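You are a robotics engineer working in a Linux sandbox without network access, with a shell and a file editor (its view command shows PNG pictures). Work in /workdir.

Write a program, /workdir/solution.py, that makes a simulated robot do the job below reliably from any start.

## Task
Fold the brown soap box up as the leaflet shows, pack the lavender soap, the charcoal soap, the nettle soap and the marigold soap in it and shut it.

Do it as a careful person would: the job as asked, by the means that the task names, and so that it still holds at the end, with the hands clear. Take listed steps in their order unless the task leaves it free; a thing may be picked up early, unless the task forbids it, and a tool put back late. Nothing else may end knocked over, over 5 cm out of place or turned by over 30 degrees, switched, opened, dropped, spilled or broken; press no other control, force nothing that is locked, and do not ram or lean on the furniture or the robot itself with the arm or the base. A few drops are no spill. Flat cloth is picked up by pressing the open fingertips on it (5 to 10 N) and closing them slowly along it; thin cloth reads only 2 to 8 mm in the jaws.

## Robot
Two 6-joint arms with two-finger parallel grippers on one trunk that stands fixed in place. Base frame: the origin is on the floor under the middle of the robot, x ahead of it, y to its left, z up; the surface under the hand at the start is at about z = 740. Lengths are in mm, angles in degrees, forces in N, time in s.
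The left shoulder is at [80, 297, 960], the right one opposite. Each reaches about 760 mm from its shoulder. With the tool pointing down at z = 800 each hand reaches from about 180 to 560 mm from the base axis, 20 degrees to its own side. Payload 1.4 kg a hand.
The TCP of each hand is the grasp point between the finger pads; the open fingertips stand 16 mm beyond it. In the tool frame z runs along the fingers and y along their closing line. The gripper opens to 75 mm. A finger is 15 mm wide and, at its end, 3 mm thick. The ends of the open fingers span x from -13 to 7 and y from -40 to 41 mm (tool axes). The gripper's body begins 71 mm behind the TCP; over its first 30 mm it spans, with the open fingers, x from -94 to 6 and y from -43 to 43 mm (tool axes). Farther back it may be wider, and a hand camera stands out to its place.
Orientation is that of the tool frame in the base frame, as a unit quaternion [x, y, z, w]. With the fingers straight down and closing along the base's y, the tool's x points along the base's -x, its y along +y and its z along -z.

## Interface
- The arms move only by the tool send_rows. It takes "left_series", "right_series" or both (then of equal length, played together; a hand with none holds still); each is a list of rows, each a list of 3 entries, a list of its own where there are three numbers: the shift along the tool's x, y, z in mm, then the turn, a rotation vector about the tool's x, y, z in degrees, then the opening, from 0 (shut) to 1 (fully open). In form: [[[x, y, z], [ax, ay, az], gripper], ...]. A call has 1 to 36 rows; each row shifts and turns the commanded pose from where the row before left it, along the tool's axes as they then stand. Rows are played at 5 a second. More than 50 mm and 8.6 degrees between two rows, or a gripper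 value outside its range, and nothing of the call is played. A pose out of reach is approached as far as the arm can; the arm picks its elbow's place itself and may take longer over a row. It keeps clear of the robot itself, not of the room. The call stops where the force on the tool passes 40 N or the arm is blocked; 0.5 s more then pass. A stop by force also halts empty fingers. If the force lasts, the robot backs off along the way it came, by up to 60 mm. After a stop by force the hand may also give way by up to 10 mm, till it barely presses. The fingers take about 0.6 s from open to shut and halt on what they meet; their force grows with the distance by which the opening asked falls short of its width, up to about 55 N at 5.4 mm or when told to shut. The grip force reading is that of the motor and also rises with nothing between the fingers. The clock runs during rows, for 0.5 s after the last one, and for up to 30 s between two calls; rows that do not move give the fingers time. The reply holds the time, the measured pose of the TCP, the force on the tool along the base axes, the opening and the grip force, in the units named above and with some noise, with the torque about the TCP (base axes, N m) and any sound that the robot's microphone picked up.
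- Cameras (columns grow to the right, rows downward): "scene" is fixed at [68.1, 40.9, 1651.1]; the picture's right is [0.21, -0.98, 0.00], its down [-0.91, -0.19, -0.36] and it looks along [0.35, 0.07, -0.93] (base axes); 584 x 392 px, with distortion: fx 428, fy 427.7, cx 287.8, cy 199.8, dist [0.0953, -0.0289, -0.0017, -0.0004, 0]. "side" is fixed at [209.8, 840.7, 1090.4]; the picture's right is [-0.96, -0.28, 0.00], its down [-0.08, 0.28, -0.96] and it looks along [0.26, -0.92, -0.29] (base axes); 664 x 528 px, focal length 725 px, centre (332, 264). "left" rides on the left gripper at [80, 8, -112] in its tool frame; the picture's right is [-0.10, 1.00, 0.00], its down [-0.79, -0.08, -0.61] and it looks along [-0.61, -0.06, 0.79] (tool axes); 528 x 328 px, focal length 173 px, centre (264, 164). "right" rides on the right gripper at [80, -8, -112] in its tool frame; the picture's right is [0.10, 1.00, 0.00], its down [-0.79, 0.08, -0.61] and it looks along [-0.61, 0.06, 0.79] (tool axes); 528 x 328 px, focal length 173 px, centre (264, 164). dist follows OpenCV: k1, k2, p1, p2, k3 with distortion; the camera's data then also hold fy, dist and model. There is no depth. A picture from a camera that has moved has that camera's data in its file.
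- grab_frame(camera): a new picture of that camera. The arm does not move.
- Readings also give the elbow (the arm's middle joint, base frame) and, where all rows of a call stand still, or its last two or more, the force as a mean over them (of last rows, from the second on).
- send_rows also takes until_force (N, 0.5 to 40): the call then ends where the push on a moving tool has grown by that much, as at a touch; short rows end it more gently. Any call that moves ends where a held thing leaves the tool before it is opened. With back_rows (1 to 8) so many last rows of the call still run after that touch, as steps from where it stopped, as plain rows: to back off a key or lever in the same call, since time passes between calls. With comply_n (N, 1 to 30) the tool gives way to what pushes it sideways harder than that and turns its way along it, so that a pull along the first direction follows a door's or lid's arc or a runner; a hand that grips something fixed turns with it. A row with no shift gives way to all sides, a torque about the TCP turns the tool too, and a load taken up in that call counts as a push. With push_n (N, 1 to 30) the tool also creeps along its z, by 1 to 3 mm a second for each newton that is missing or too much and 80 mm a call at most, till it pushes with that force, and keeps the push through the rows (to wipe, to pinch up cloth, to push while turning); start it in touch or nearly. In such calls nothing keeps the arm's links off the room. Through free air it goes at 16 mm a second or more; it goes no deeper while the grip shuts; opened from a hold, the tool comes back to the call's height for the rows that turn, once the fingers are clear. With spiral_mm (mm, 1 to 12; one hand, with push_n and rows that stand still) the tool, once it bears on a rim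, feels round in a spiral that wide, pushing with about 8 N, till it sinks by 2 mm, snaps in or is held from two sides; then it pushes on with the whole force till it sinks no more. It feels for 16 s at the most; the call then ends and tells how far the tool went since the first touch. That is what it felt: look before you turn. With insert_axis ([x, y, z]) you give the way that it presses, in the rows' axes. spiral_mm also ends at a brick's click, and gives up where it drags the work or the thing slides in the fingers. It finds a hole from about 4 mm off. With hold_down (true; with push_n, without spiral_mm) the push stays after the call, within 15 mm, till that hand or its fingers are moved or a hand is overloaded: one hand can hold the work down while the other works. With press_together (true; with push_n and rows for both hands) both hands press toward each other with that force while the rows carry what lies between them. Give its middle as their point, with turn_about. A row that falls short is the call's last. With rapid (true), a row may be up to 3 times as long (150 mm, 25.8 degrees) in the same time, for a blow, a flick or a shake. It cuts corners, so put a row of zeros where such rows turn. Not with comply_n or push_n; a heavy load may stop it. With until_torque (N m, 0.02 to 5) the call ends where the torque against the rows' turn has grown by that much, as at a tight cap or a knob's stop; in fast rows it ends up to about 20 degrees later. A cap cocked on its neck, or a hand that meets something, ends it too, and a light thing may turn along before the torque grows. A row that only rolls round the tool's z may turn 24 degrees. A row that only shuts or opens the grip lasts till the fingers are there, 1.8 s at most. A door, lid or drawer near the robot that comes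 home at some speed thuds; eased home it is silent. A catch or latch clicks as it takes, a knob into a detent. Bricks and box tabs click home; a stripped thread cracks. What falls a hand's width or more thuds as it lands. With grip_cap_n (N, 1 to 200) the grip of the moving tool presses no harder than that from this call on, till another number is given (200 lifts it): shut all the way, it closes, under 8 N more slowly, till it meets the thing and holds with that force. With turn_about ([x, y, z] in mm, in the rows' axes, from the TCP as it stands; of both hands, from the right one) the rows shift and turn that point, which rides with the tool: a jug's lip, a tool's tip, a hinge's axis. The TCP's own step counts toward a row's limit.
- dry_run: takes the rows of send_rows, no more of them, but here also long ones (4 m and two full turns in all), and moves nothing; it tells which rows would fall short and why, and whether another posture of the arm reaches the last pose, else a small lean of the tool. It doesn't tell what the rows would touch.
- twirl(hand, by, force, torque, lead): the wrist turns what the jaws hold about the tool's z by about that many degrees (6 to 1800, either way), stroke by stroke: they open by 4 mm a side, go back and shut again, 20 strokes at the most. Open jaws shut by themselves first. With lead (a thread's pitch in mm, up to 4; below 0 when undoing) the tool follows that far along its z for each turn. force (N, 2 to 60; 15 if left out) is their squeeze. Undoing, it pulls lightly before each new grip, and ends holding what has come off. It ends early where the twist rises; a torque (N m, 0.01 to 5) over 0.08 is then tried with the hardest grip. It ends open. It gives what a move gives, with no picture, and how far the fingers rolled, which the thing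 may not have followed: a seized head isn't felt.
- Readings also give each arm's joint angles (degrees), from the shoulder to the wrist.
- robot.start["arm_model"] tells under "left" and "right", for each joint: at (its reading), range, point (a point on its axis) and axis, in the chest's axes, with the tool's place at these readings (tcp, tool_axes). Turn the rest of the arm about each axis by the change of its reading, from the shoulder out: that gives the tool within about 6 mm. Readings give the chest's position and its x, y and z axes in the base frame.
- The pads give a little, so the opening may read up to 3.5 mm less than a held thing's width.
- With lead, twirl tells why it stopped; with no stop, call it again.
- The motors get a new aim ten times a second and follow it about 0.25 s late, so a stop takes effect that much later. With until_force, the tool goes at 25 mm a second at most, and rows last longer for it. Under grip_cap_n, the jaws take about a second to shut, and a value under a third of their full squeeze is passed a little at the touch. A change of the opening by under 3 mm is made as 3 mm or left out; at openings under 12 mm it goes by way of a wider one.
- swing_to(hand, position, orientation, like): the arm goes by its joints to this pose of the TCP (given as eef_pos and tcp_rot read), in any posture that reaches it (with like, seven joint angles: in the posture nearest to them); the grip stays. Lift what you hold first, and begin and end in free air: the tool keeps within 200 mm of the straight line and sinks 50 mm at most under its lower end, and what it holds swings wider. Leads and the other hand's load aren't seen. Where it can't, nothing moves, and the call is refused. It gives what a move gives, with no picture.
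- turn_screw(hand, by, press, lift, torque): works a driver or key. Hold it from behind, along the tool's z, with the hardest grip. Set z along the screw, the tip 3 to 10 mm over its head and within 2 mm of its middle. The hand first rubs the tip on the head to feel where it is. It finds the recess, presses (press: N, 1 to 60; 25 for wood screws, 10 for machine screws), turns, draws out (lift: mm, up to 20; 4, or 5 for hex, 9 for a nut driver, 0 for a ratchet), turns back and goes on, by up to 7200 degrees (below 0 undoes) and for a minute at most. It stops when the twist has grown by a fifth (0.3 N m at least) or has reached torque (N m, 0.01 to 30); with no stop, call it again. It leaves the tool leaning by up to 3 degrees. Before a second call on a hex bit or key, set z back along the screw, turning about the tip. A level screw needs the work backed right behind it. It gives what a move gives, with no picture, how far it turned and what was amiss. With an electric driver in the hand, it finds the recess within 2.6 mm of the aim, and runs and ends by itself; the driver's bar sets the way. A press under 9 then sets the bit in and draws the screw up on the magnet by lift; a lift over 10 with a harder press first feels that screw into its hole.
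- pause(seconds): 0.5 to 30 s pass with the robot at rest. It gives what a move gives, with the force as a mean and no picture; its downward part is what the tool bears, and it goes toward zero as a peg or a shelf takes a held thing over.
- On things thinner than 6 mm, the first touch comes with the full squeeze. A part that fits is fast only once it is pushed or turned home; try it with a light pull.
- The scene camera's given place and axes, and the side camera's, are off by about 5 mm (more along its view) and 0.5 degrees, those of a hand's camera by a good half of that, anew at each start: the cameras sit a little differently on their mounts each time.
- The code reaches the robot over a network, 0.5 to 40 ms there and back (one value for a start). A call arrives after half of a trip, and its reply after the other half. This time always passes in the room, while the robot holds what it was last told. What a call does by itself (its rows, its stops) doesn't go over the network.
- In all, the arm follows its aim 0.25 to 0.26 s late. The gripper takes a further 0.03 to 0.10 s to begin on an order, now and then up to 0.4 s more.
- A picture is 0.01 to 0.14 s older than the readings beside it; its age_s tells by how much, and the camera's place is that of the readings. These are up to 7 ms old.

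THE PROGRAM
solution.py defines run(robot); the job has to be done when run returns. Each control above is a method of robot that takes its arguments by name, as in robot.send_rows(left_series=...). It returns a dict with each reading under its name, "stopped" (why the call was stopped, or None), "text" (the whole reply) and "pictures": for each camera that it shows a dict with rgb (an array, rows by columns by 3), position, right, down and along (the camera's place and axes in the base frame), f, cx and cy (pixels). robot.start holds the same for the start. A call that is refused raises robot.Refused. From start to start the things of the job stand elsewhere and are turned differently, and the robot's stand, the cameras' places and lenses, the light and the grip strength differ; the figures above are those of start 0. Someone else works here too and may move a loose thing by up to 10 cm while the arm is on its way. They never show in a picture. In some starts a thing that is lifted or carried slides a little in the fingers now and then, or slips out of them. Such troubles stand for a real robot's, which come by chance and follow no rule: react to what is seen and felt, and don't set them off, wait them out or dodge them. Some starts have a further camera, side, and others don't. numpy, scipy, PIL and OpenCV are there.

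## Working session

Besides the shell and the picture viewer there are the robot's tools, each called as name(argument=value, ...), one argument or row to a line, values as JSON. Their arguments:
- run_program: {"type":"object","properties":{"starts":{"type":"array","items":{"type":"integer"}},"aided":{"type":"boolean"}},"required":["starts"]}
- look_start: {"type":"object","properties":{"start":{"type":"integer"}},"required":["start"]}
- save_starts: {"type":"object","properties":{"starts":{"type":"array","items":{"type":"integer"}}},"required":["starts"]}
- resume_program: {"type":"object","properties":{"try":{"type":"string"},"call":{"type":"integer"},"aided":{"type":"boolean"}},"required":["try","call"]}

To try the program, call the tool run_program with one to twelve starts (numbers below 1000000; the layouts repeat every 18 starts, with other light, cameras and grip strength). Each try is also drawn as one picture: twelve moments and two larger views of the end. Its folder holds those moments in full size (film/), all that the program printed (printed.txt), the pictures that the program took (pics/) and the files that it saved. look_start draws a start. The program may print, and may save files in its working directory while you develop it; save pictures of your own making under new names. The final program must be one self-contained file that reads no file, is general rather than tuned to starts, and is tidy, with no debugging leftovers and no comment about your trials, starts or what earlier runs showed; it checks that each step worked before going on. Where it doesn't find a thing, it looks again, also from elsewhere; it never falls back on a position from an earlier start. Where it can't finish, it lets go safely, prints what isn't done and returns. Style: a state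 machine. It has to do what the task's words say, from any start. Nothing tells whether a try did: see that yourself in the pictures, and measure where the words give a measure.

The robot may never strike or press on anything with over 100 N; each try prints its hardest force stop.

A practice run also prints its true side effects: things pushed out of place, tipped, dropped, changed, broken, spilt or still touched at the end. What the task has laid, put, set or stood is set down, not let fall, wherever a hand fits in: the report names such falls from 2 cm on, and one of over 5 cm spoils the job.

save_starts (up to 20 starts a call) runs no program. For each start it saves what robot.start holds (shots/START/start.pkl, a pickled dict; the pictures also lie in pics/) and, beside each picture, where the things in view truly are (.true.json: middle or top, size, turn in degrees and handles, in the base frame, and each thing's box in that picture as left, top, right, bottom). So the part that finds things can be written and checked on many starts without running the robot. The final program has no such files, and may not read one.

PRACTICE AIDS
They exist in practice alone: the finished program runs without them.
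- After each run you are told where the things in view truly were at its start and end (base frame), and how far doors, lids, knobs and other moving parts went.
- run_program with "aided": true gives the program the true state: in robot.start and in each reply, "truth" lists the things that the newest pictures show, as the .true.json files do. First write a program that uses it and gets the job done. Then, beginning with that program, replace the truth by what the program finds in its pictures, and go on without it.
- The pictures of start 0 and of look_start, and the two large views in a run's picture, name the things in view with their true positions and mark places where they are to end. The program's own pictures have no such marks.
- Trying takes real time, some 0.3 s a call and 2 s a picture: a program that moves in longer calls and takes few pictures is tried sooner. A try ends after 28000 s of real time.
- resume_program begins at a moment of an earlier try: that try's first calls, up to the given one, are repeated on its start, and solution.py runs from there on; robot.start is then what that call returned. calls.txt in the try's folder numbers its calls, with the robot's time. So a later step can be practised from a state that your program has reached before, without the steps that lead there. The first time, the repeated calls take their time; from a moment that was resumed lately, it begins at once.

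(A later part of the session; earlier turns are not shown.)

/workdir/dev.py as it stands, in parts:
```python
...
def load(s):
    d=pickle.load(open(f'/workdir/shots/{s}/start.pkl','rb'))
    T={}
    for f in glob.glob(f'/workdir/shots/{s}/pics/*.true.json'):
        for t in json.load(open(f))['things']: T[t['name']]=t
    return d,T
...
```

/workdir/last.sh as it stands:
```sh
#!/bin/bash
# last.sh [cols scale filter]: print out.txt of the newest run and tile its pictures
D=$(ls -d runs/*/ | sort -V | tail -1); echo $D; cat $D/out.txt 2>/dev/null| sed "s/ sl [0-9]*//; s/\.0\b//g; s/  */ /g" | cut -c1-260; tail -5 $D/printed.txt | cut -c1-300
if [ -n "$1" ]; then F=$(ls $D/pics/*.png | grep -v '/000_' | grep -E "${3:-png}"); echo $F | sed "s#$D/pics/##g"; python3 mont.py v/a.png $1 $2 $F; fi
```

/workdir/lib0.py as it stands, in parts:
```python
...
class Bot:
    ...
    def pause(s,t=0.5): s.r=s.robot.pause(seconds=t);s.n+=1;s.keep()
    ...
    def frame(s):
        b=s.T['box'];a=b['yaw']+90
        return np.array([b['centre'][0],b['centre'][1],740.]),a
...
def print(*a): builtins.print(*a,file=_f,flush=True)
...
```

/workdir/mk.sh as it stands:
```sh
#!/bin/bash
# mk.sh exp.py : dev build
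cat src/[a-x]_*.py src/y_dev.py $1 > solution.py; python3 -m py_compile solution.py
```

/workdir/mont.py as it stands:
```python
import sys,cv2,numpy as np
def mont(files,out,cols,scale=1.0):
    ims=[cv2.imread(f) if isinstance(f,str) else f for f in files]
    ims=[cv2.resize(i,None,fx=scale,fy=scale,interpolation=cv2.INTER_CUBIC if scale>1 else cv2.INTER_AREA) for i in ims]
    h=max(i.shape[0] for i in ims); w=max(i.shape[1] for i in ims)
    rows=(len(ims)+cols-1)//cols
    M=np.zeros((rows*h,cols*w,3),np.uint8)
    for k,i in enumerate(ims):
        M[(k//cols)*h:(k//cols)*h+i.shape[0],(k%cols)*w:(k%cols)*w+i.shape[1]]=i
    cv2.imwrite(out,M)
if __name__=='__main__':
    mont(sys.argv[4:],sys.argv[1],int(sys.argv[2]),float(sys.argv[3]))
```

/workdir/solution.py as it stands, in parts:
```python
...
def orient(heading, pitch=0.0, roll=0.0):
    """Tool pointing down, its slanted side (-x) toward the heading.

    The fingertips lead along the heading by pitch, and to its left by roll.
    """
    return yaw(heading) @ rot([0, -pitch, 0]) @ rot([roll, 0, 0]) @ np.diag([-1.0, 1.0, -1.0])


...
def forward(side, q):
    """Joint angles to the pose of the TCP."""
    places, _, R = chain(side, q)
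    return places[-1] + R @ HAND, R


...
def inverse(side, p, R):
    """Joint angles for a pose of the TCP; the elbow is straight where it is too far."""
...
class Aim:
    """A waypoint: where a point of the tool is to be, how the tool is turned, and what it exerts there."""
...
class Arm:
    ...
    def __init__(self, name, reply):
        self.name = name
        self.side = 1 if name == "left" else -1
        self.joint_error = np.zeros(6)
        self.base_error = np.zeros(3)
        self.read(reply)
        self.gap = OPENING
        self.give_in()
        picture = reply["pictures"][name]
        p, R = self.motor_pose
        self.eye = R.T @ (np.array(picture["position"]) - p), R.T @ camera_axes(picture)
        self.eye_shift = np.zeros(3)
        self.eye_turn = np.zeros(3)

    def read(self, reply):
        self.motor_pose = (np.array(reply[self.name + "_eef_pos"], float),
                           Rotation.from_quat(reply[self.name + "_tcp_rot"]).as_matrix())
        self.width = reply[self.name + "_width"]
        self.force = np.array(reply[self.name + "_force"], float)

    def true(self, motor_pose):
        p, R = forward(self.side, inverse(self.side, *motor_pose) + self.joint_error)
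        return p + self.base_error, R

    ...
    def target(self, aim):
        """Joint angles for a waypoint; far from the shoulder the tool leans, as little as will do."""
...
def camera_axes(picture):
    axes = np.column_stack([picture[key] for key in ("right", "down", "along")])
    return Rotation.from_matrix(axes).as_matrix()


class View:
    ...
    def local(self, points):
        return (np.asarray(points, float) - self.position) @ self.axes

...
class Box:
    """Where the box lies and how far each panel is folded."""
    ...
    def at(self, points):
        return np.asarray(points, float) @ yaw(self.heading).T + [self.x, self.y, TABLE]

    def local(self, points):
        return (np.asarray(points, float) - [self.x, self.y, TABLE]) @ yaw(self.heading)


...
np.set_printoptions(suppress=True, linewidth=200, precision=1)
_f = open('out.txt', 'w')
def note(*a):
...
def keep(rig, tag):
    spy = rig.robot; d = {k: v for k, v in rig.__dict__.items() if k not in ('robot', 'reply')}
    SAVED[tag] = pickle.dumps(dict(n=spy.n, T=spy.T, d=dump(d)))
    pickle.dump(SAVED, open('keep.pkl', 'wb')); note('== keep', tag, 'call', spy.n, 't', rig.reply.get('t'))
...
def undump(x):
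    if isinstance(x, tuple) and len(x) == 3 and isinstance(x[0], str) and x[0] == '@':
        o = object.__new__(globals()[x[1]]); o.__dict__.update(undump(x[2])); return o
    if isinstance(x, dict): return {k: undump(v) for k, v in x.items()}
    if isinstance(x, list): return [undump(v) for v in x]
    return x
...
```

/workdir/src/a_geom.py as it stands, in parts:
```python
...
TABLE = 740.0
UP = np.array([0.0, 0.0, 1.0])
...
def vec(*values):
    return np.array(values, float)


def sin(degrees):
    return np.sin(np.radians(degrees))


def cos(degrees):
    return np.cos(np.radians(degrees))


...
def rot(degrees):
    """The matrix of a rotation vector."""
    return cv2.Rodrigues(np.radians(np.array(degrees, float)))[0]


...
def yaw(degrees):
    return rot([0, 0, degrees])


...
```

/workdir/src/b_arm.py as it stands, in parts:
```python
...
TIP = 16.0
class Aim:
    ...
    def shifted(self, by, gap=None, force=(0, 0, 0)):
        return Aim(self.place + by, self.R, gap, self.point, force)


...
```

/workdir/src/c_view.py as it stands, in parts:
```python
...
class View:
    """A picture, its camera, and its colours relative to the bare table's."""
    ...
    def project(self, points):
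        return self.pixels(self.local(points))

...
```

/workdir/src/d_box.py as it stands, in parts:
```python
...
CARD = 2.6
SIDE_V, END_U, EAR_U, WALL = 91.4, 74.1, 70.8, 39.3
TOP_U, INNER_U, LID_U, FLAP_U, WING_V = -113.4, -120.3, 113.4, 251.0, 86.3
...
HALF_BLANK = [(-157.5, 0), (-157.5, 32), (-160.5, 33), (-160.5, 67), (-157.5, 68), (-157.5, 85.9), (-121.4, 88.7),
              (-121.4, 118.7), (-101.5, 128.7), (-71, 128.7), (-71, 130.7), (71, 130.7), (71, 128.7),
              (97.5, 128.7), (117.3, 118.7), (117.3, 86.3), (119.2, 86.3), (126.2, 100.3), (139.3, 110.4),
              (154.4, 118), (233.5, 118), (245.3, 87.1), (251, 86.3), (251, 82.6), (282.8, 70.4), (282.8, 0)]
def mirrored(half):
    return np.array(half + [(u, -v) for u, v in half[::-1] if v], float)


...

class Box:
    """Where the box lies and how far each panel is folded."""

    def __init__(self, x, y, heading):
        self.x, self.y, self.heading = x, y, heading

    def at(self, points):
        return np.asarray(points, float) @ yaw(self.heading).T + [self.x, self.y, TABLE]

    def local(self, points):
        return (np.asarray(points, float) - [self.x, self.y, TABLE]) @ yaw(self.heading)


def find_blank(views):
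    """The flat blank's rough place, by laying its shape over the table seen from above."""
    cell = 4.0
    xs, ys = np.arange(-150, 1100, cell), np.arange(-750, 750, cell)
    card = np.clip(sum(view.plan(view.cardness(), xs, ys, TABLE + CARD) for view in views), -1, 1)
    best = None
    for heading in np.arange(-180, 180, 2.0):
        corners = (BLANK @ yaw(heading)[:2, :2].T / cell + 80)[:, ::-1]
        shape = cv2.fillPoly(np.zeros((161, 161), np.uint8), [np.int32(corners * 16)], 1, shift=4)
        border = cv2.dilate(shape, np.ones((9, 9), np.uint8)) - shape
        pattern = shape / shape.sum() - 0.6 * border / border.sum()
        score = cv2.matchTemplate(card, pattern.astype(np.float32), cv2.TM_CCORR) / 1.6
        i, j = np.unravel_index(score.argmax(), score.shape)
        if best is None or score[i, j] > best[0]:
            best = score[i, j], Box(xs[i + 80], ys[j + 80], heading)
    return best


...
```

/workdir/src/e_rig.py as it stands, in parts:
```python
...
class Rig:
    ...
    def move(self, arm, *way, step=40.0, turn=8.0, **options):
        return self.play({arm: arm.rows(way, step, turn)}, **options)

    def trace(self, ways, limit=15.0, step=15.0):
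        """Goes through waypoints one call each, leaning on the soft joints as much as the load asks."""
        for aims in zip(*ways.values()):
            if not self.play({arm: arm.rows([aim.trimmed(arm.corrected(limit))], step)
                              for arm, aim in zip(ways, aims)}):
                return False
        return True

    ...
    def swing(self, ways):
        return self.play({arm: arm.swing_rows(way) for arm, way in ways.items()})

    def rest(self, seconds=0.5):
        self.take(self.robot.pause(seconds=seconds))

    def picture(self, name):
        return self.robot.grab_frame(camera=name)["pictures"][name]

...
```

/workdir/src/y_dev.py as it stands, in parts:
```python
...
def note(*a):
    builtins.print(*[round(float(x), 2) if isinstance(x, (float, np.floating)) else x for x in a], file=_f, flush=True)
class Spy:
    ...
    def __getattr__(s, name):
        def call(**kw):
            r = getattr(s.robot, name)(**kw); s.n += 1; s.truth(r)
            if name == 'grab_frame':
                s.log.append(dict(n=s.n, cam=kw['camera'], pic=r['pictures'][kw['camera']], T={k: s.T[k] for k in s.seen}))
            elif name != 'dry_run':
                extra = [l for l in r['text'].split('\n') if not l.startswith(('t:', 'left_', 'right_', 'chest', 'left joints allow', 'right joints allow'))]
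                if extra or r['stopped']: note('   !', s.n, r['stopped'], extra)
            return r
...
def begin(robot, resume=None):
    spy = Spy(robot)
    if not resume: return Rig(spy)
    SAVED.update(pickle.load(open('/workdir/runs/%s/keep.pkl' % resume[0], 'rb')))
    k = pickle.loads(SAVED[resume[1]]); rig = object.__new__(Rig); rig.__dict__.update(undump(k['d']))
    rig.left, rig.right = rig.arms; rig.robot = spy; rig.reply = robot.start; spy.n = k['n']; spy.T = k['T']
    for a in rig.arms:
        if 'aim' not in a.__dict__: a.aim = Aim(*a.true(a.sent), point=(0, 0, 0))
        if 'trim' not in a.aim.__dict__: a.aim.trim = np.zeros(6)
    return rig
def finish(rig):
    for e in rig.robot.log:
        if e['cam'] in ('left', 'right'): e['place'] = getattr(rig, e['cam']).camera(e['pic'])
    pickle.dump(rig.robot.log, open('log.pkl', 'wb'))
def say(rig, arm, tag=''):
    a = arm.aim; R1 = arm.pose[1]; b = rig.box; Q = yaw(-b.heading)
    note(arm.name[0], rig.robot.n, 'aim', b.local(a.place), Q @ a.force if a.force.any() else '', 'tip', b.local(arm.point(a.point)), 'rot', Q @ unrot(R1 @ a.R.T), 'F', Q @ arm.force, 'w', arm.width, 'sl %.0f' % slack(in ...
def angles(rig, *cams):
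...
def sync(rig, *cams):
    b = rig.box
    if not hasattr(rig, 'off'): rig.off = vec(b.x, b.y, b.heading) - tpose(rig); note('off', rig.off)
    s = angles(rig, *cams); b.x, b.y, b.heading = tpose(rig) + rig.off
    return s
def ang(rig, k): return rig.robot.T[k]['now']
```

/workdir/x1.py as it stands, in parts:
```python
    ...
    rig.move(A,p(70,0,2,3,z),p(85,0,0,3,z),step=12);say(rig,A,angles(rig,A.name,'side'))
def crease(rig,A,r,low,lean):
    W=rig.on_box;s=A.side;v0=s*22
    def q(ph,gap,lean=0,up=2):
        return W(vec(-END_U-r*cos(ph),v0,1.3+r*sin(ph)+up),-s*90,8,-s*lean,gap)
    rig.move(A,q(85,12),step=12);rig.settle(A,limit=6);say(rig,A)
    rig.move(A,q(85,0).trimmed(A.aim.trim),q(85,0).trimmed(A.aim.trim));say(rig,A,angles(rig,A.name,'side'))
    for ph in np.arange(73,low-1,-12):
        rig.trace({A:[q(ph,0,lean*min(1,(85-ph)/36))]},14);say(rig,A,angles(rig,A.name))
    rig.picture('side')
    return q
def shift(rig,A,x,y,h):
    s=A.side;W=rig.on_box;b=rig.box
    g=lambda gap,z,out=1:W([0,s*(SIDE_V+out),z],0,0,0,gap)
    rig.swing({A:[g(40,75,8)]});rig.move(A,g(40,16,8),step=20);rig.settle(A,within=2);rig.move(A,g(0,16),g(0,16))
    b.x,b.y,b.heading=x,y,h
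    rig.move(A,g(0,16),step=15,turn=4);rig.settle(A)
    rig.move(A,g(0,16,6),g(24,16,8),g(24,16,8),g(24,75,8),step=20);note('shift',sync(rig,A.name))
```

```bash
cd /workdir; ./last.sh
```

```text
runs/034_start9/
shift [LS=69 RS=67 box=387,8,741/1/0]
r 112 aim [-102.5 -77.6 16. ] tip [-103.6 -78.8 15.8] rot [ 0.2 0.2 -0. ] F [-1.5 -2.2 0. ] w 2 [LBE=-1 LFE=-1 RFE=25 RS=90 box=388,7,741/1/0]
r 114 aim [-37.5 -81.6 16. ] tip [-37.8 -81.8 16.1] rot [-0.4 -0. 1. ] F [ 5.4 2.9 -1.5] w 2 [RFE=161 box=388,6,741/1/0]
rest [RFE=82 RS=67]
r 122 aim [105.8 -92.4 16. ] tip [103.6 -93.3 16.7] rot [0.3 0.3 0. ] F [-3. -1.7 0.1] w 2 [RBE=0 RS=89]
r 124 aim [ 53.3 -62.1 16. ] tip [ 51.3 -62.5 16.9] rot [-0.1 0.2 -1. ] F [ 8.1 5.4 -0.7] w 2 [RBE=119 RS=90 box=387,5,741/0/0]
rest [RBE=60 RS=67]
r 129 aim [ 44.8 -85.9 18. ] tip [ 57.9 -88. 17.1] rot [ 0.1 -2.5 -0.6] F [ 4.4 0.2 -0.5] w 17 [RBE=144 RS=84]
r 131 aim [ 44.8 -89.9 18. ] tip [ 56.5 -90.5 16.9] rot [-0.4 -2.4 -0.5] F [ 1.6 0.2 -0.3] w 4.2 [RBE=172 RS=90]
rest [RBE=92 RS=67]
l 142 aim [-102.5 77.6 16. ] tip [-102.5 77.5 17. ] rot [-0.5 0.5 0.1] F [-1.9 1.9 -0.2] w 2 [LFE=25 LS=90]
l 144 aim [-37.5 81.6 16. ] tip [-38. 80.5 15.6] rot [ 0.6 -0.1 -1.8] F [ 3.3 -4.7 -1.4] w 2 [LFE=160 LS=91 box=388,6,741/0/0]
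rest [LFE=83 LS=69]
l 153 aim [105.8 92.4 16. ] tip [105.9 90.3 18.4] rot [-2.5 -3.7 0.3] F [-3. 1.9 0. ] w 2 [LBE=-0 LS=87]
l 155 aim [53.3 62.1 16. ] tip [76.7 52.6 38.5] rot [-3.8 -4.3 -0.2] F [3.6 0.1 7.1] w 2.2 [LBE=121 LS=92 WT=0 box=386,9,741/1/0]
rest [LBE=61 LS=66 box=391,6,741/-2/0]
l 160 aim [44.8 85.9 18. ] tip [77.9 78.3 31.9] rot [-2.9 -7. 0.5] F [1.8 0.2 1.9] w 17.2 [LBE=172 LS=72 box=390,6,741/-1/0]
l 162 aim [44.8 89.9 18. ] tip [41.2 91.3 11.1] rot [-0.1 0. 1.1] F [-13.1 5.6 -3.5] w 6.5 [BW=1 LS=88 box=390,8,744/-2/2]
rest [LBE=96 LS=69 box=393,7,741/-4/0]
[]
== keep ears call 170 t 227.7
l 172 aim [ 0. 50. 3.] [ -5. -0. -26.] tip [-8.8 54.2 -0.7] rot [1.3 2.2 0.3] F [ 3.2 0.5 26.4] w 0 
r 175 aim [-157.5 -18. 0. ] [11. 0. -4.] tip [-153. -18.8 2.1] rot [-0.4 -1.6 -0.4] F [-10.7 -2.7 -0.8] w 75 
r 177 aim [-127.2 -18. 55. ] [ 9.1 -0. -6.5] tip [-104.6 -17.6 48.8] rot [ 0.3 -4.7 -1.3] F [-3.9 -4.5 0.8] w 74.5 [IW=-2 WT=9 box=393,6,741/-3/0]
rest [FW=1]
r 181 aim [-121.9 -18. 64.7] [ 4.8 -0. -1.6] tip [-118.7 -14.4 63.8] rot [ 0.9 -0.9 -0.5] F [-6.1 -3.1 -1. ] w 74.8 [FW=34 IW=11 WT=30]
r 184 aim [-81.4 -18. 79.5] [ 3. -0. 0.3] tip [-77.9 -15.2 80.7] rot [ 0.9 -1. -0.5] F [-4.5 -3.2 -1.1] w 74.8 [FW=73 IW=7 WT=23]
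== keep front call 185 t 249.4
r 189 aim [-78.1 -22. 49.3] tip [-79.8 -24.2 49.8] rot [-0.6 0.3 -0.3] F [-2.3 -2.4 -1.6] w 12.2 
r 192 aim [-78.1 -22. 49.3] tip [-80.2 -24.1 50.3] rot [-0.6 0.5 -0.4] F [-1.9 -1.9 1.2] w 2 [FW=79 IW=-1 LFE=85 RFE=84 RS=66 WT=12]
r 194 aim [-87.6 -22. 47.5] tip [-84.1 -23.4 49.9] rot [-0.3 -0.3 -0.4] F [2.2 4.3 3.6] w 2 [BW=0 FW=75 IW=1 LFE=83 RFE=83 WT=14]
r 196 aim [-96.5 -22. 43.7] tip [-92.2 -22.8 47.1] rot [-0. -0.8 -0.3] F [0.4 2.5 4.5] w 2 [FW=64 IW=5 RFE=82 WT=20]
r 198 aim [-104.4 -22. 38.2] tip [-101.6 -21.9 41.8] rot [ 0. -0.6 -0.1] F [ 1.1 -2.1 6.4] w 2 [FW=52 IW=10 WT=27]
r 200 aim [-111. -22. 31.1] tip [-110.3 -22.2 32.6] rot [ 0. -0.9 0. ] F [1.1 1.8 7.8] w 2 [FW=34 IW=17 WT=38]
r 202 aim [-116. -22. 22.8] tip [-115.7 -22. 23.2] rot [-0.1 -0. 0. ] F [-3.1 -6.7 8.6] w 2 [FW=18 IW=18 WT=53]
```

```bash
cd /workdir; ls runs/034_start9/pics/*.png | sed 's#.*/##;s/.png//' | tr '\n' ' '; python3 - <<'E'
import cv2,glob
from mont import mont
g=sorted(glob.glob('runs/034_start9/pics/*_left.png'))
h=sorted(glob.glob('runs/034_start9/pics/*_side.png'))
mont([cv2.imread(x) for x in g[4:7]]+[cv2.resize(cv2.imread(x)[170:420,180:580],(528,328)) for x in h[1:4]],'v/a.png',3,0.9)
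E
sed -n '165,182p' runs/034_start9/calls.txt | cut -c1-200
```

```text
128_right 137_right 140_right 142_right 149_right 151_right 154_right 157_right 159_right 162_right 172_left 174_left 177_left 184_left 187_left 189_left 192_left 194_left 197_left 201_scene 202_side 211_right 213_right 215_right 217_right 218_side 226_right 227_side 229_right 231_right 233_right 235_right 237_right 238_side 165 222.1 s send_rows
166 224.5 s send_rows
167 226.6 s send_rows
168 226.6 s grab_frame
169 226.7 s grab_frame
170 227.7 s pause
171 229.7 s send_rows
172 233.0 s send_rows
173 235.8 s send_rows
174 238.2 s send_rows
175 240.0 s send_rows
176 241.7 s send_rows
177 241.7 s grab_frame
178 244.3 s send_rows
179 244.3 s grab_frame
180 246.9 s send_rows
181 246.9 s grab_frame
182 248.3 s send_rows
```

View /workdir/v/a.png

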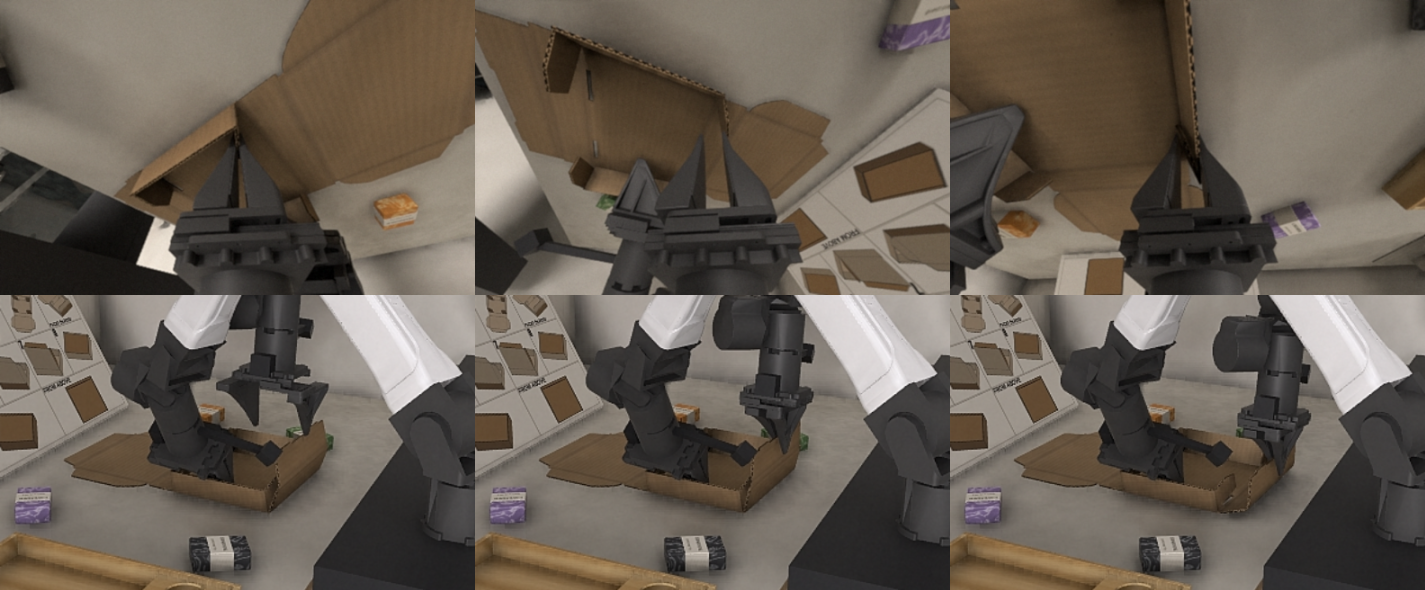

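```bash
cd /workdir; cat > t9.py <<'E'
import os,pickle
src=open('solution.py').read().replace("open('out.txt', 'w')","open('/dev/null','w')")
exec(src)
K=pickle.loads(pickle.load(open('runs/034_start9/keep.pkl','rb'))['ears']);d=undump(K['d']);L,R=d['arms'];b=Box(386,8,1)
print(L.joint_error,L.base_error,R.joint_error,R.base_error)
for e in pickle.load(open('runs/034_start9/log.pkl','rb')):
    if e['cam']=='left' and 150<e['n']<164:
        pic=e['pic'];Rm=camera_axes(pic)@L.eye[1].T;p=np.array(pic['position'])-Rm@L.eye[0]
        q=inverse(1,p,Rm);p2,R2=L.true((p,Rm));print(e['n'],q,forward(1,q)[0]-p,b.local(p2+R2@[0,0,16]),R2[:,2].round(2))
for pl,h in(((53,62,16),-120),((44.8,85.9,18),0),((105.8,92,16),0)):
    a=Aim(b.at(pl),orient(h));q=L.target(a);p,Rm=forward(1,q);p2,R2=L.true((p,Rm));print(q,b.local(p2+R2@[0,0,16]),R2[:,2].round(2))
E
python3 t9.py
```

```text
[-0.6  0.4 -0.  -5.5 -2.1  2.2] [-19.2  10.5   7.4] [-0.6 -0.   0.2  0.6 -0.3 -3.4] [3.5 7.5 1.9]
153 [23.1 72.7 36.9 71.2 91.2 20.5] [0. 0. 0.] [112.6  90.   18.1] [ 0.1 -0.  -1. ]
155 [ 35.6  53.7  70.4  55.6  91.5 -87.5] [-0. -0.  0.] [81.4 53.7 37.2] [ 0.1 -0.1 -1. ]
157 [ 31.7  67.4  35.4  78.7  92.2 -35.5] [-0.  0.  0.] [93.4 65.7 71.3] [ 0.1 -0.  -1. ]
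160 [26.  60.5 57.8 59.2 92.3 21.6] [ 0. -0.  0.] [89.6 75.6 31.3] [ 0.1 -0.1 -1. ]
162 [26.1 61.1 62.  61.8 92.  22.4] [ 0. -0.  0.] [54.  90.9 11.1] [ 0. -0. -1.]
[ 37.1  55.   72.9  57.1  92.1 -85.7] [53. 62. 16.] [ 0. -0. -1.]
[27.1 58.9 64.9 61.3 92.1 24.3] [44.8 85.9 18. ] [ 0. -0. -1.]
[23.5 74.9 33.2 75.  92.  20.7] [105.8  92.   16. ] [ 0. -0. -1.]
```

```bash
cd /workdir; python3 - <<'E'
s=open('src/d_box.py').read()
old=s[s.index('class Box:'):s.index('def find_blank')]
new='''def panels():
    """Name: parent, flat outline, a point of the crease, and the axis that the panel folds about."""
    table = {
        "base": (None, [(-END_U, 0), (-END_U, 90), (END_U, 90), (END_U, 0)], 0, 0),
        "front": ("base", [(TOP_U, 0), (TOP_U, 88.7), (-END_U, 88.7), (-END_U, 0)], -END_U, 1),
        "top": ("front", [(INNER_U, 0), (INNER_U, 88.7), (TOP_U, 88.7), (TOP_U, 0)], TOP_U, 1),
        "inner": ("top", HALF_BLANK[:6] + [(INNER_U, 88.7), (INNER_U, 0)], INNER_U, 1),
        "back": ("base", [(END_U, 0), (END_U, 88.7), (LID_U, 88.7), (LID_U, 0)], END_U, -1),
        "lid": ("back", [(LID_U, 0), (LID_U, WING_V), (FLAP_U, WING_V), (FLAP_U, 0)], LID_U, -1),
        "flap": ("lid", [(FLAP_U, 0)] + HALF_BLANK[-3:], FLAP_U, -1)}
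    table = {name: (parent, mirrored(half), vec(u, 0, CARD / 2), vec(0, sign, 0))
             for name, (parent, half, u, sign) in table.items()}
    for side, hand in ((1, "left"), (-1, "right")):
        for name, parent, outline, u, v, axis in (
                ("side", "base", [(-71, SIDE_V), (-71, 130.7), (71, 130.7), (71, SIDE_V)], 0, SIDE_V, (side, 0, 0)),
                ("front ear", hand + " side", [(-121.4, 94)] + HALF_BLANK[7:10] + [(-71, 94)], -EAR_U, 0, (0, 1, 0)),
                ("back ear", hand + " side", [(71, 94)] + HALF_BLANK[12:15] + [(117.3, 94)], EAR_U, 0, (0, -1, 0)),
                ("wing", "lid", HALF_BLANK[16:22], 0, WING_V, (side, 0, 0))):
            outline = np.array(outline[::side], float) * [1, side]
            table[hand + " " + name] = parent, outline, vec(u, v * side, CARD / 2), vec(*axis)
    return table


PANELS = panels()


class Box:
    """Where the box lies and how far each panel is folded."""

    def __init__(self, x, y, heading):
        self.x, self.y, self.heading = x, y, heading
        self.folds = dict.fromkeys(PANELS, 0.0)

    def at(self, points):
        return np.asarray(points, float) @ yaw(self.heading).T + [self.x, self.y, TABLE]

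    def local(self, points):
        return (np.asarray(points, float) - [self.x, self.y, TABLE]) @ yaw(self.heading)

    def frames(self):
        """For each panel the turn and shift that take its flat points to the base frame."""
        frames = {None: (yaw(self.heading), vec(self.x, self.y, TABLE))}
        for name, (parent, _, point, axis) in PANELS.items():
            (R, t), turn = frames[parent], rot(axis * self.folds[name])
            frames[name] = R @ turn, R @ (point - turn @ point) + t
        return frames


'''
open('src/d_box.py','w').write(s.replace(old,new))
s=open('src/y_dev.py').read()
s=s.replace("    for a in rig.arms:\n        if 'aim' not","    if 'folds' not in rig.box.__dict__: rig.box.folds = dict.fromkeys(PANELS, 0.0)\n    for a in rig.arms:\n        if 'aim' not")
s=s.replace("T={k: s.T[k] for k in s.seen}))","T=dict(s.T), seen=list(s.seen)))")
s+='''
TNAME = {'front': 'front wall', 'top': 'wall top', 'inner': 'inner wall', 'back': 'back wall', 'lid': 'lid', 'flap': 'tuck flap'}
def tbox(T, off=(0, 0, 0)):
    b = T['box']; box = Box(*(vec(b['centre'][0], b['centre'][1], b['yaw'] + 90) + off))
    for k in PANELS:
        t = T.get(TNAME.get(k, k))
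        if t and 'now' in t: box.folds[k] = t['now']
    return box
def overlay(view, box, scale=2, colour=(0, 255, 0)):
    im = cv2.resize(np.ascontiguousarray(view.picture['rgb'][..., ::-1]), None, fx=scale, fy=scale, interpolation=cv2.INTER_CUBIC)
    return wire(im, view, box, scale, colour)
def wire(im, view, box, scale, colour):
    F = box.frames()
    for k, (_, o, _, _) in PANELS.items():
        R, t = F[k]; P = np.c_[o, np.full(len(o), CARD / 2)] @ R.T + t
        if (view.local(P)[:, 2] > 10).all():
            cv2.polylines(im, [np.int32(((view.project(P) + .5) * scale - .5) * 16)], True, colour, 1, cv2.LINE_AA, 4)
    return im
'''
open('src/y_dev.py','w').write(s)
E
cat > lab.py <<'E'
import pickle,glob,sys
from mont import mont
exec(''.join(open(f).read() for f in sorted(glob.glob('/workdir/src/[a-y]_*.py'))).replace("open('out.txt', 'w')","__import__('sys').stdout"))
def state(run,tag):
    K=pickle.loads(pickle.load(open('/workdir/runs/%s/keep.pkl'%run,'rb'))[tag]);return undump(K['d'])
def log(run):
    L=pickle.load(open('/workdir/runs/%s/log.pkl'%run,'rb'));T={}
    for e in L: T=dict(T,**e['T']);e['T']=T
    return L
E
cat > t9.py <<'E'
from lab import *
d=state('034_start9','ears');ims=[]
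for e in log('034_start9'):
    if e['cam']=='left' and e['n'] in(153,155,160,162):
        ims.append(overlay(View(e['pic'],e['place']),tbox(e['T'],d['off']),2)[60:480,250:800])
print(sorted(e['T']))
mont(ims,'v/a.png',2,1)
E
python3 t9.py
```

```text
['back wall', 'box', 'charcoal soap', 'front wall', 'gift crate', 'inner wall', 'inside', 'lavender soap', 'left back ear', 'left front ear', 'left lid wing', 'left side', 'lid', 'marigold soap', 'nettle soap', 'right back ear', 'right front ear', 'right lid wing', 'right side', 'wall top']
```

View /workdir/v/a.png

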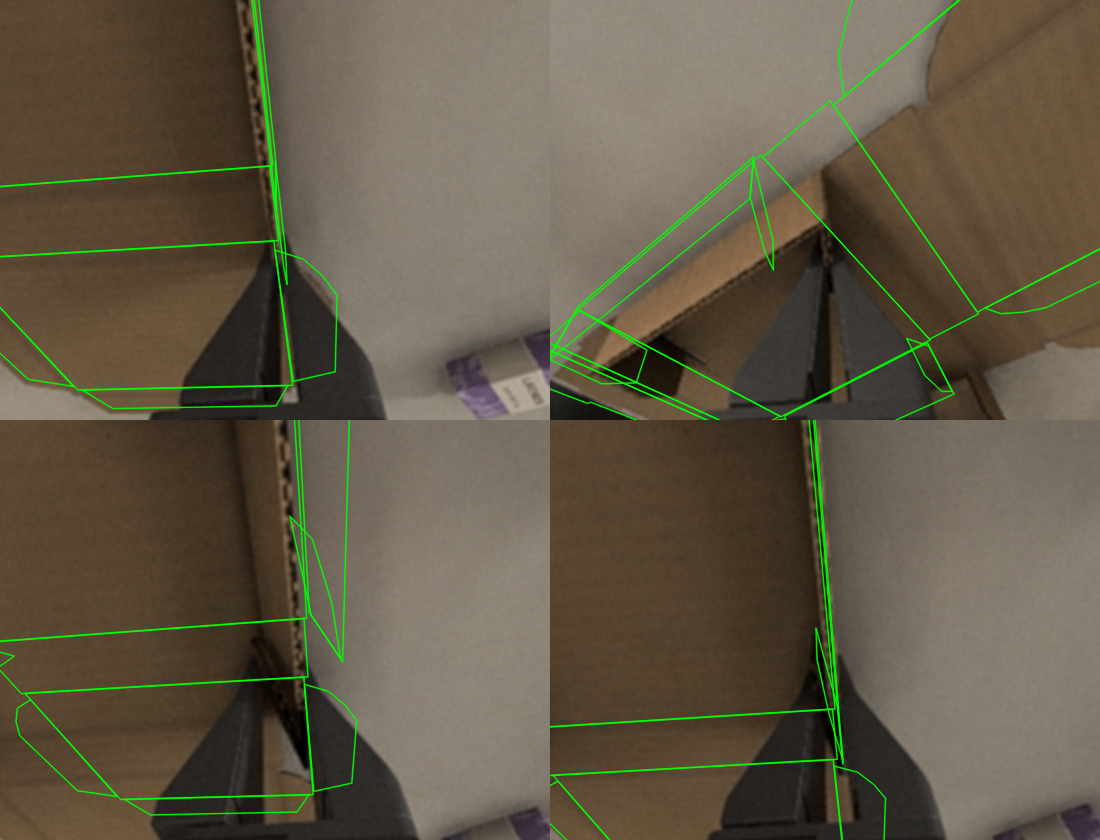

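```bash
cd /workdir; sed -n '150,163p' runs/034_start9/calls.txt | tr '\n' ';'; cat > solution.py <<'E'
def run(robot):
    f=open('out.txt','w')
    r=robot.start
    for i in range(7):
        print(r['t'],r['left_eef_pos'],r['left_joint angles'],r['left_force'],r['left_width'],file=f,flush=True)
        r=robot.pause(seconds=0.5+0.05*i)
E
```

```text
150 201.4 s send_rows;151 202.2 s send_rows;152 203.7 s send_rows;153 203.7 s grab_frame;154 207.5 s send_rows;155 207.5 s grab_frame;156 211.1 s send_rows;157 211.1 s grab_frame;158 214.0 s send_rows;159 216.4 s send_rows;160 216.4 s grab_frame;161 217.9 s send_rows;162 217.9 s grab_frame;163 220.9 s send_rows;
```

resume_program(
  try="034_start9",
  call=154,
)

```text
start 9: the program ran to its end; ended at 216 s after 7 calls; force stops 0; side effects: soap box is still touched; soap box left back ear is still touched; picture: runs/035_start9/film.png
truly, at the start (base frame, mm): brown soap box middle [374.0, 34.0, 741.0], turned -86.0 degrees; lavender soap middle [606.0, 240.0, 752.0], turned -57.0 degrees; brown soap box inside top [376.0, 34.0, 743.0], turned -86.0 degrees; charcoal soap middle [328.0, 259.0, 752.0], turned 31.0 degrees; nettle soap middle [359.0, -174.0, 752.0], turned 147.0 degrees; marigold soap middle [561.0, -206.0, 752.0], turned 85.0 degrees; brown soap box right front ear middle [287.0, -84.0, 741.0], turned to 0.0 degrees (shut 90.0, open 0.0); brown soap box right side middle [382.0, -77.0, 741.0], turned to 0.0 degrees (shut 90.0, open 0.0); brown soap box left front ear middle [271.0, 138.0, 741.0], turned to 0.0 degrees (shut 90.0, open 0.0); brown soap box front wall middle [280.0, 27.0, 741.0], turned to -0.0 degrees (shut 90.0, open 0.0); brown soap box wall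 top middle [258.0, 25.0, 741.0], turned to -0.0 degrees (shut 90.0, open 0.0); brown soap box left side middle [366.0, 145.0, 741.0], turned to 0.0 degrees (shut 90.0, open 0.0); brown soap box inner wall middle [235.0, 24.0, 741.0], turned to -0.0 degrees (shut 90.0, open 0.0); brown soap box right back ear middle [475.0, -70.0, 741.0], turned to 0.0 degrees (shut 90.0, open 0.0); brown soap box back wall middle [467.0, 41.0, 741.0], turned to -0.0 degrees (shut 90.0, open 0.0); brown soap box left back ear middle [459.0, 151.0, 741.0], turned to 0.0 degrees (shut 90.0, open 0.0)
truly, at the end (base frame, mm): brown soap box middle [385.0, 10.0, 741.0], turned -89.0 degrees; lavender soap middle [606.0, 240.0, 752.0], turned -57.0 degrees; brown soap box inside top [387.0, 10.0, 743.0], turned -89.0 degrees; charcoal soap middle [328.0, 259.0, 752.0], turned 31.0 degrees; nettle soap middle [359.0, -174.0, 752.0], turned 147.0 degrees; marigold soap middle [561.0, -206.0, 752.0], turned 85.0 degrees; brown soap box left back ear middle [443.0, 83.0, 760.0], turned to 121.1 degrees (shut 90.0, open 0.0); brown soap box right side middle [388.0, -90.0, 760.0], turned to 67.0 degrees (shut 90.0, open 0.0); brown soap box left side middle [383.0, 100.0, 761.0], turned to 92.3 degrees (shut 90.0, open 0.0); brown soap box right front ear middle [313.0, -69.0, 769.0], turned to 82.4 degrees (shut 90.0, open 0.0); brown soap box right back ear middle [457.0, -67.0, 768.0], turned to 91.9 degrees (shut 90.0, open 0.0); brown soap box back wall middle [479.0, 12.0, 741.0], turned to 0.0 degrees (shut 90.0, open 0.0); brown soap box front wall middle [292.0, 7.0, 741.0], turned to 0.0 degrees (shut 90.0, open 0.0); brown soap box wall top middle [269.0, 7.0, 742.0], turned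 to 0.0 degrees (shut 90.0, open 0.0); brown soap box left front ear middle [310.0, 75.0, 760.0], turned to 82.8 degrees (shut 90.0, open 0.0); brown soap box left lid wing middle [568.0, 116.0, 742.0], turned to 0.1 degrees (shut 90.0, open 0.0)
truly, parts that move: brown soap box right front ear turns from 90 (shut) to 0 (open) degrees: 0 at the start, 0 to 160.7 on the way, 82.4 at the end; brown soap box right side turns from 90 (shut) to 0 (open) degrees: 0 at the start, 0 to 90.2 on the way, 67 at the end; brown soap box left front ear turns from 90 (shut) to 0 (open) degrees: 0 at the start, -1.4 to 159.8 on the way, 82.8 at the end; brown soap box front wall turns from 90 (shut) to 0 (open) degrees: -0 at the start, -0 to 0.2 on the way, 0 at the end; brown soap box wall top turns from 90 (shut) to 0 (open) degrees: -0 at the start, -0 to -0 on the way, 0 at the end; brown soap box left side turns from 90 (shut) to 0 (open) degrees: 0 at the start, 0 to 92.5 on the way, 92.3 at the end; brown soap box inner wall turns from 90 (shut) to 0 (open) degrees: -0 at the start, -0 to -0 on the way, -0 at the end; brown soap box right back ear turns from 90 (shut) to 0 (open) degrees: 0 at the start, -0.1 to 172.1 on the way, 91.9 at the end
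```

```bash
cd /workdir; ./last.sh
```

```text
runs/035_start9/
207.5 [470.6, 65.6, 790.9] [35.5, 53.7, 0, 70.1, 55.6, 91.3, -87.6] [5.2, -0.3, 6.1] 2.2
208.5 [447.6, 82, 772.4] [35.5, 54.8, 0, 72.6, 57.9, 91.3, -87.2] [-7.9, 8.3, 0.3] 2
209.6 [447.5, 82, 772.4] [35.5, 54.9, 0, 72.6, 58, 91.3, -87.2] [-6.8, 8.5, 0.8] 2
210.8 [447.5, 81.9, 772.4] [35.5, 54.9, 0, 72.6, 58, 91.3, -87.2] [-7.3, 9.2, 0] 2
212 [447.5, 81.9, 772.5] [35.5, 54.9, 0, 72.5, 58, 91.3, -87.2] [-7.1, 8.2, 0.8] 2
213.2 [447.5, 81.9, 772.5] [35.5, 54.9, 0, 72.5, 58.1, 91.3, -87.2] [-7.4, 7.7, 0.4] 2
214.5 [447.5, 81.9, 772.5] [35.5, 54.9, 0, 72.5, 58.1, 91.3, -87.2] [-6.7, 8, 0] 2
```

```bash
cd /workdir; cat > e10.py <<'E'

def run(robot):
    rig=begin(robot,('034_start9','ears'));L,R=rig.arms;W=rig.on_box;b=rig.box
    A=L;s=1;e=1
    def tw(ph,gap,h=16,out=1):
        return W(vec(e*EAR_U,s*(SIDE_V+out),h)+35*vec(e*cos(ph),-s*sin(ph),0),-s*ph,0,0,gap)
    def rep(tag):
        note(tag,rig.reply['t'],A.point(A.aim.point)-A.aim.place,inverse(1,*A.motor_pose)-inverse(1,*A.sent),inverse(1,*A.sent),A.force)
    rig.swing({A:[tw(0,20,70)]});rep('start')
    for n in (120,90,60,120):
        rig.move(A,*[tw(ph,20,70) for ph in np.linspace(0,n,9)[1:]]);rep(n)
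        for i in range(2): rig.rest();rep('  rest')
        rig.move(A,tw(0,20,70));rep('back');rig.rest();rep('  rest')
E
./mk.sh e10.py
```

```text
(no output)
```

resume_program(
  try="034_start9",
  call=170,
)

```text
start 9: the program ran to its end; ended at 270 s after 21 calls; force stops 0; side effects: none; picture: runs/036_start9/film.png
truly, at the start (base frame, mm): brown soap box middle [374.0, 34.0, 741.0], turned -86.0 degrees; lavender soap middle [606.0, 240.0, 752.0], turned -57.0 degrees; brown soap box inside top [376.0, 34.0, 743.0], turned -86.0 degrees; charcoal soap middle [328.0, 259.0, 752.0], turned 31.0 degrees; nettle soap middle [359.0, -174.0, 752.0], turned 147.0 degrees; marigold soap middle [561.0, -206.0, 752.0], turned 85.0 degrees; brown soap box right front ear middle [287.0, -84.0, 741.0], turned to 0.0 degrees (shut 90.0, open 0.0); brown soap box right side middle [382.0, -77.0, 741.0], turned to 0.0 degrees (shut 90.0, open 0.0); brown soap box left front ear middle [271.0, 138.0, 741.0], turned to 0.0 degrees (shut 90.0, open 0.0); brown soap box front wall middle [280.0, 27.0, 741.0], turned to -0.0 degrees (shut 90.0, open 0.0); brown soap box wall top middle [258.0, 25.0, 741.0], turned to -0.0 degrees (shut 90.0, open 0.0); brown soap box left side middle [366.0, 145.0, 741.0], turned to 0.0 degrees (shut 90.0, open 0.0); brown soap box inner wall middle [235.0, 24.0, 741.0], turned to -0.0 degrees (shut 90.0, open 0.0); brown soap box right back ear middle [475.0, -70.0, 741.0], turned to 0.0 degrees (shut 90.0, open 0.0); brown soap box back wall middle [467.0, 41.0, 741.0], turned to -0.0 degrees (shut 90.0, open 0.0); brown soap box left back ear middle [459.0, 151.0, 741.0], turned to 0.0 degrees (shut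 90.0, open 0.0)
truly, at the end (base frame, mm): brown soap box middle [393.0, 7.0, 741.0], turned -94.0 degrees; lavender soap middle [606.0, 240.0, 752.0], turned -57.0 degrees; brown soap box inside top [394.0, 7.0, 743.0], turned -94.0 degrees; charcoal soap middle [328.0, 259.0, 752.0], turned 31.0 degrees; nettle soap middle [359.0, -174.0, 752.0], turned 147.0 degrees; marigold soap middle [561.0, -206.0, 752.0], turned 85.0 degrees; brown soap box left back ear middle [466.0, 80.0, 767.0], turned to 95.5 degrees (shut 90.0, open 0.0); brown soap box left side middle [399.0, 105.0, 760.0], turned to 69.1 degrees (shut 90.0, open 0.0); brown soap box left lid wing middle [584.0, 96.0, 742.0], turned to 0.1 degrees (shut 90.0, open 0.0); brown soap box back wall middle [486.0, 1.0, 742.0], turned to 0.6 degrees (shut 90.0, open 0.0); brown soap box lid middle [575.0, -5.0, 742.0], turned to -0.8 degrees (shut 90.0, open 0.0); brown soap box left front ear middle [324.0, 87.0, 768.0], turned to 82.8 degrees (shut 90.0, open 0.0); brown soap box right back ear middle [458.0, -76.0, 768.0], turned to 91.8 degrees (shut 90.0, open 0.0); brown soap box lid flap middle [659.0, -10.0, 742.0], turned to 0.0 degrees (shut 90.0, open 0.0); brown soap box right side middle [387.0, -92.0, 760.0], turned to 66.9 degrees (shut 90.0, open 0.0); brown soap box front wall middle [299.0, 13.0, 742.0], turned to 0.0 degrees (shut 90.0, open 0.0)
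truly, parts that move: brown soap box right front ear turns from 90 (shut) to 0 (open) degrees: 0 at the start, 0 to 82.4 on the way, 82.3 at the end; brown soap box right side turns from 90 (shut) to 0 (open) degrees: 0 at the start, 0 to 67 on the way, 66.9 at the end; brown soap box left front ear turns from 90 (shut) to 0 (open) degrees: 0 at the start, 0 to 82.8 on the way, 82.8 at the end; brown soap box front wall turns from 90 (shut) to 0 (open) degrees: -0 at the start, -0 to 0.1 on the way, 0 at the end; brown soap box wall top turns from 90 (shut) to 0 (open) degrees: -0 at the start, -0 to -0 on the way, 0 at the end; brown soap box left side turns from 90 (shut) to 0 (open) degrees: 0 at the start, 0 to 92.5 on the way, 69.1 at the end; brown soap box inner wall turns from 90 (shut) to 0 (open) degrees: -0 at the start, -0 to -0 on the way, -0 at the end; brown soap box right back ear turns from 90 (shut) to 0 (open) degrees: 0 at the start, 0 to 91.9 on the way, 91.8 at the end
```

```bash
cd /workdir; ./last.sh
```

```text
runs/036_start9/
start 230.1 [-1.2 1.4 -0.8] [-0.1 2.5 -4.8 3.5 -0.1 -0.2] [23.6 66.5 37. 72.5 91.8 16.7] [-4.5 1.5 0.8]
120 234 [-2.4 5.8 -8.3] [-0.3 0.5 1.1 -0.6 0.2 0. ] [ 36.1 52.9 63.8 68.3 92.1 -90.8] [ 3.5 -0.9 -1.9]
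 rest 235 [-2.7 6. -9.1] [-0.4 0.4 1.5 -0.9 0. -0. ] [ 36.1 52.9 63.8 68.3 92.1 -90.8] [-4.9 4. -2.4]
 rest 236.1 [-0.5 4.3 -7.5] [-0.3 0.6 0.6 -0.6 0.1 0. ] [ 36.1 52.9 63.8 68.3 92.1 -90.8] [-4.9 4.1 -2.9]
back 239.8 [2.1 0.8 3.2] [-0.1 -0.9 1.1 -0.9 -0. -0.5] [23.6 66.5 37. 72.5 91.8 16.7] [-0.7 0.9 -0.8]
 rest 240.8 [1.2 1.6 1.9] [-0.2 -0.7 0.9 -0.6 -0. -0.5] [23.6 66.5 37. 72.5 91.8 16.7] [-10.5 3.6 -0.6]
90 244.7 [-0.7 4.9 -6.6] [-0.4 -0. 1.7 -1. 0.2 0.1] [ 34.9 65. 40.8 78.3 92.2 -62. ] [-8.6 6.1 -0.9]
 rest 245.7 [ 1.2 3.2 -3.7] [-0.3 0. 0.8 -0.8 0.3 0.1] [ 34.9 65. 40.8 78.3 92.2 -62. ] [-0.2 0.6 -0.7]
 rest 246.8 [ 1.3 3.1 -3.7] [-0.3 -0.2 1.2 -1.1 0.2 0.1] [ 34.9 65. 40.8 78.3 92.2 -62. ] [ 0.7 0.1 -0.3]
back 249.8 [2.1 1. 1.1] [-0.1 0.4 -1. 0.4 0.2 -0.4] [23.6 66.5 37. 72.5 91.8 16.7] [11.4 -4.9 -0.1]
 rest 250.8 [1.6 1.1 0.4] [-0.1 0.4 -0.8 0.4 0.1 -0.4] [23.6 66.5 37. 72.5 91.8 16.7] [-1.7 1.3 0.1]
60 254.1 [-0.4 3. -1.3] [-0.3 -0.3 0.9 -0.3 0. 0.1] [ 31.9 69. 32.5 77.6 92.4 -35. ] [ 9.1 -5. -0.6]
 rest 255.1 [-0.7 3. -2.2] [-0.3 -0.1 0.7 -0.2 -0.1 0.1] [ 31.9 69. 32.5 77.6 92.4 -35. ] [-1.7 1.7 -1.2]
 rest 256.1 [-0.7 3. -2.2] [-0.3 -0.1 0.7 -0.2 -0.1 0.1] [ 31.9 69. 32.5 77.6 92.4 -35. ] [-1.2 0.6 0.5]
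back 258.5 [ 2. 1.4 -0.9] [-0.1 1. -1.8 0.9 0.3 -0.4] [23.6 66.5 37. 72.5 91.8 16.7] [12.5 -5.1 0.1]
 rest 259.5 [ 0.9 1.3 -2.6] [-0.1 1.3 -1.9 1. 0.2 -0.3] [23.6 66.5 37. 72.5 91.8 16.7] [-0.8 0.4 0. ]
120 263.4 [-2.8 6.2 -8.5] [-0.4 0. 2. -1.2 0.1 -0.2] [ 36.1 52.9 63.8 68.3 92.1 -90.8] [ 5. -3.6 -1.5]
 rest 264.4 [ -5.2 7.9 -10.8] [-0.4 0.2 2.3 -1. 0.1 -0.1] [ 36.1 52.9 63.8 68.3 92.1 -90.8] [-3. 2.6 -1.9]
 rest 265.4 [ -4.9 7.4 -10.3] [-0.3 -0. 2.5 -1.3 0.1 -0.1] [ 36.1 52.9 63.8 68.3 92.1 -90.8] [-2.8 1.7 -2.3]
back 269.4 [ 0.4 2.1 -2.6] [-0.1 0.2 0.1 -0.2 0.3 -0.3] [23.6 66.5 37. 72.5 91.8 16.7] [-13.8 6.6 -0.4]
 rest 270.4 [ 1.1 0.7 -1.1] [-0.1 0.2 -0.1 -0.1 0.1 -0.2] [23.6 66.5 37. 72.5 91.8 16.7] [-1.9 1.6 -1.3]
```

```bash
cd /workdir
python3 - <<'E'
s=open('x1.py').read()
a=s.index("def crease(");b=s.index('def shift(')
s=s[:a]+'''def crease(rig,A):
    W=rig.on_box;s=A.side;v0=s*22
    def q(ph,gap,lean=0,up=9,f=0,du=0):
        return W(vec(-END_U-39.3*cos(ph)-up*sin(lean)+du,v0,1.3+39.3*sin(ph)+up),-s*90,8,-s*lean,gap,force=(-f*sin(ph),0,-f))
    rig.move(A,q(82,12),q(82,0),q(82,0),step=12);say(rig,A,angles(rig,A.name))
    rig.move(A,q(65,0,3,9,3),q(45,0,8,9,5),q(25,0,13,9,6),q(5,0,18,9,6),step=12);say(rig,A,angles(rig,A.name))
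    rig.move(A,q(22,0,0),q(22,44,0,9,0,-8),q(22,44,0,9,0,-8),q(22,44,0,60,0,-8),step=15);note('rest',sync(rig,A.name,'side'))
def roll(rig,A):
    W=rig.on_box;s=A.side;v0=s*22
    a=lambda t:vec(-cos(t),0,sin(t))
    def q(ph,al,be,gap,lean=0,r=25,out=0):
        t=ph+al+be
        return W(vec(-END_U,v0,1.3)+39.3*a(ph)+6.9*a(ph+al)+r*a(t)+(1.3+out)*a(t-90),-s*90,8,s*lean,gap,(0,s*(gap/2+1),TIP))
    ph,al,be=[ang(rig,k) for k in('front wall','wall top','inner wall')]
    rig.move(A,q(ph,al,be,0,10,out=20).shifted(50*UP,0),q(ph,al,be,0,10,out=20),step=15);say(rig,A)
    for w in((35,55,5,0,10),(50,65,5,10,10),(65,75,8,30,10),(78,85,10,45,10),(86,95,15,55,10),(90,100,30,55,8),(90,100,45,50,5),(90,95,62,35,2),(90,90,80,20,0)):
        rig.trace({A:[q(*w)]},12);say(rig,A,angles(rig,A.name))
        if w[2] in(8,30,62):rig.picture('side')
    p=lambda gap:W([-END_U+3.4,v0,12],-s*90,8,0,gap)
    rig.move(A,p(6),p(6));say(rig,A,angles(rig,A.name))
    rig.move(A,p(40),p(40),p(40).shifted(70*UP),step=15);note('rest',sync(rig,A.name,'side'))
'''+s[b:]
open('x1.py','w').write(s)
E
cat > e9.py <<'E'

def run(robot):
    rig=begin(robot,('034_start9','front'));L,R=rig.arms;W=rig.on_box;b=rig.box
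    note(sync(rig,'right'))
    crease(rig,R)
    rig.rest();keep(rig,'crease')
    roll(rig,R)
    rig.rest();keep(rig,'roll')
    finish(rig)
E
sed -i "s/'flap': 'tuck flap'}/'flap': 'lid flap', 'left wing': 'left lid wing', 'right wing': 'right lid wing'}/" src/y_dev.py
cat x1.py e9.py > e.py; ./mk.sh e.py
```

```text
(no output)
```

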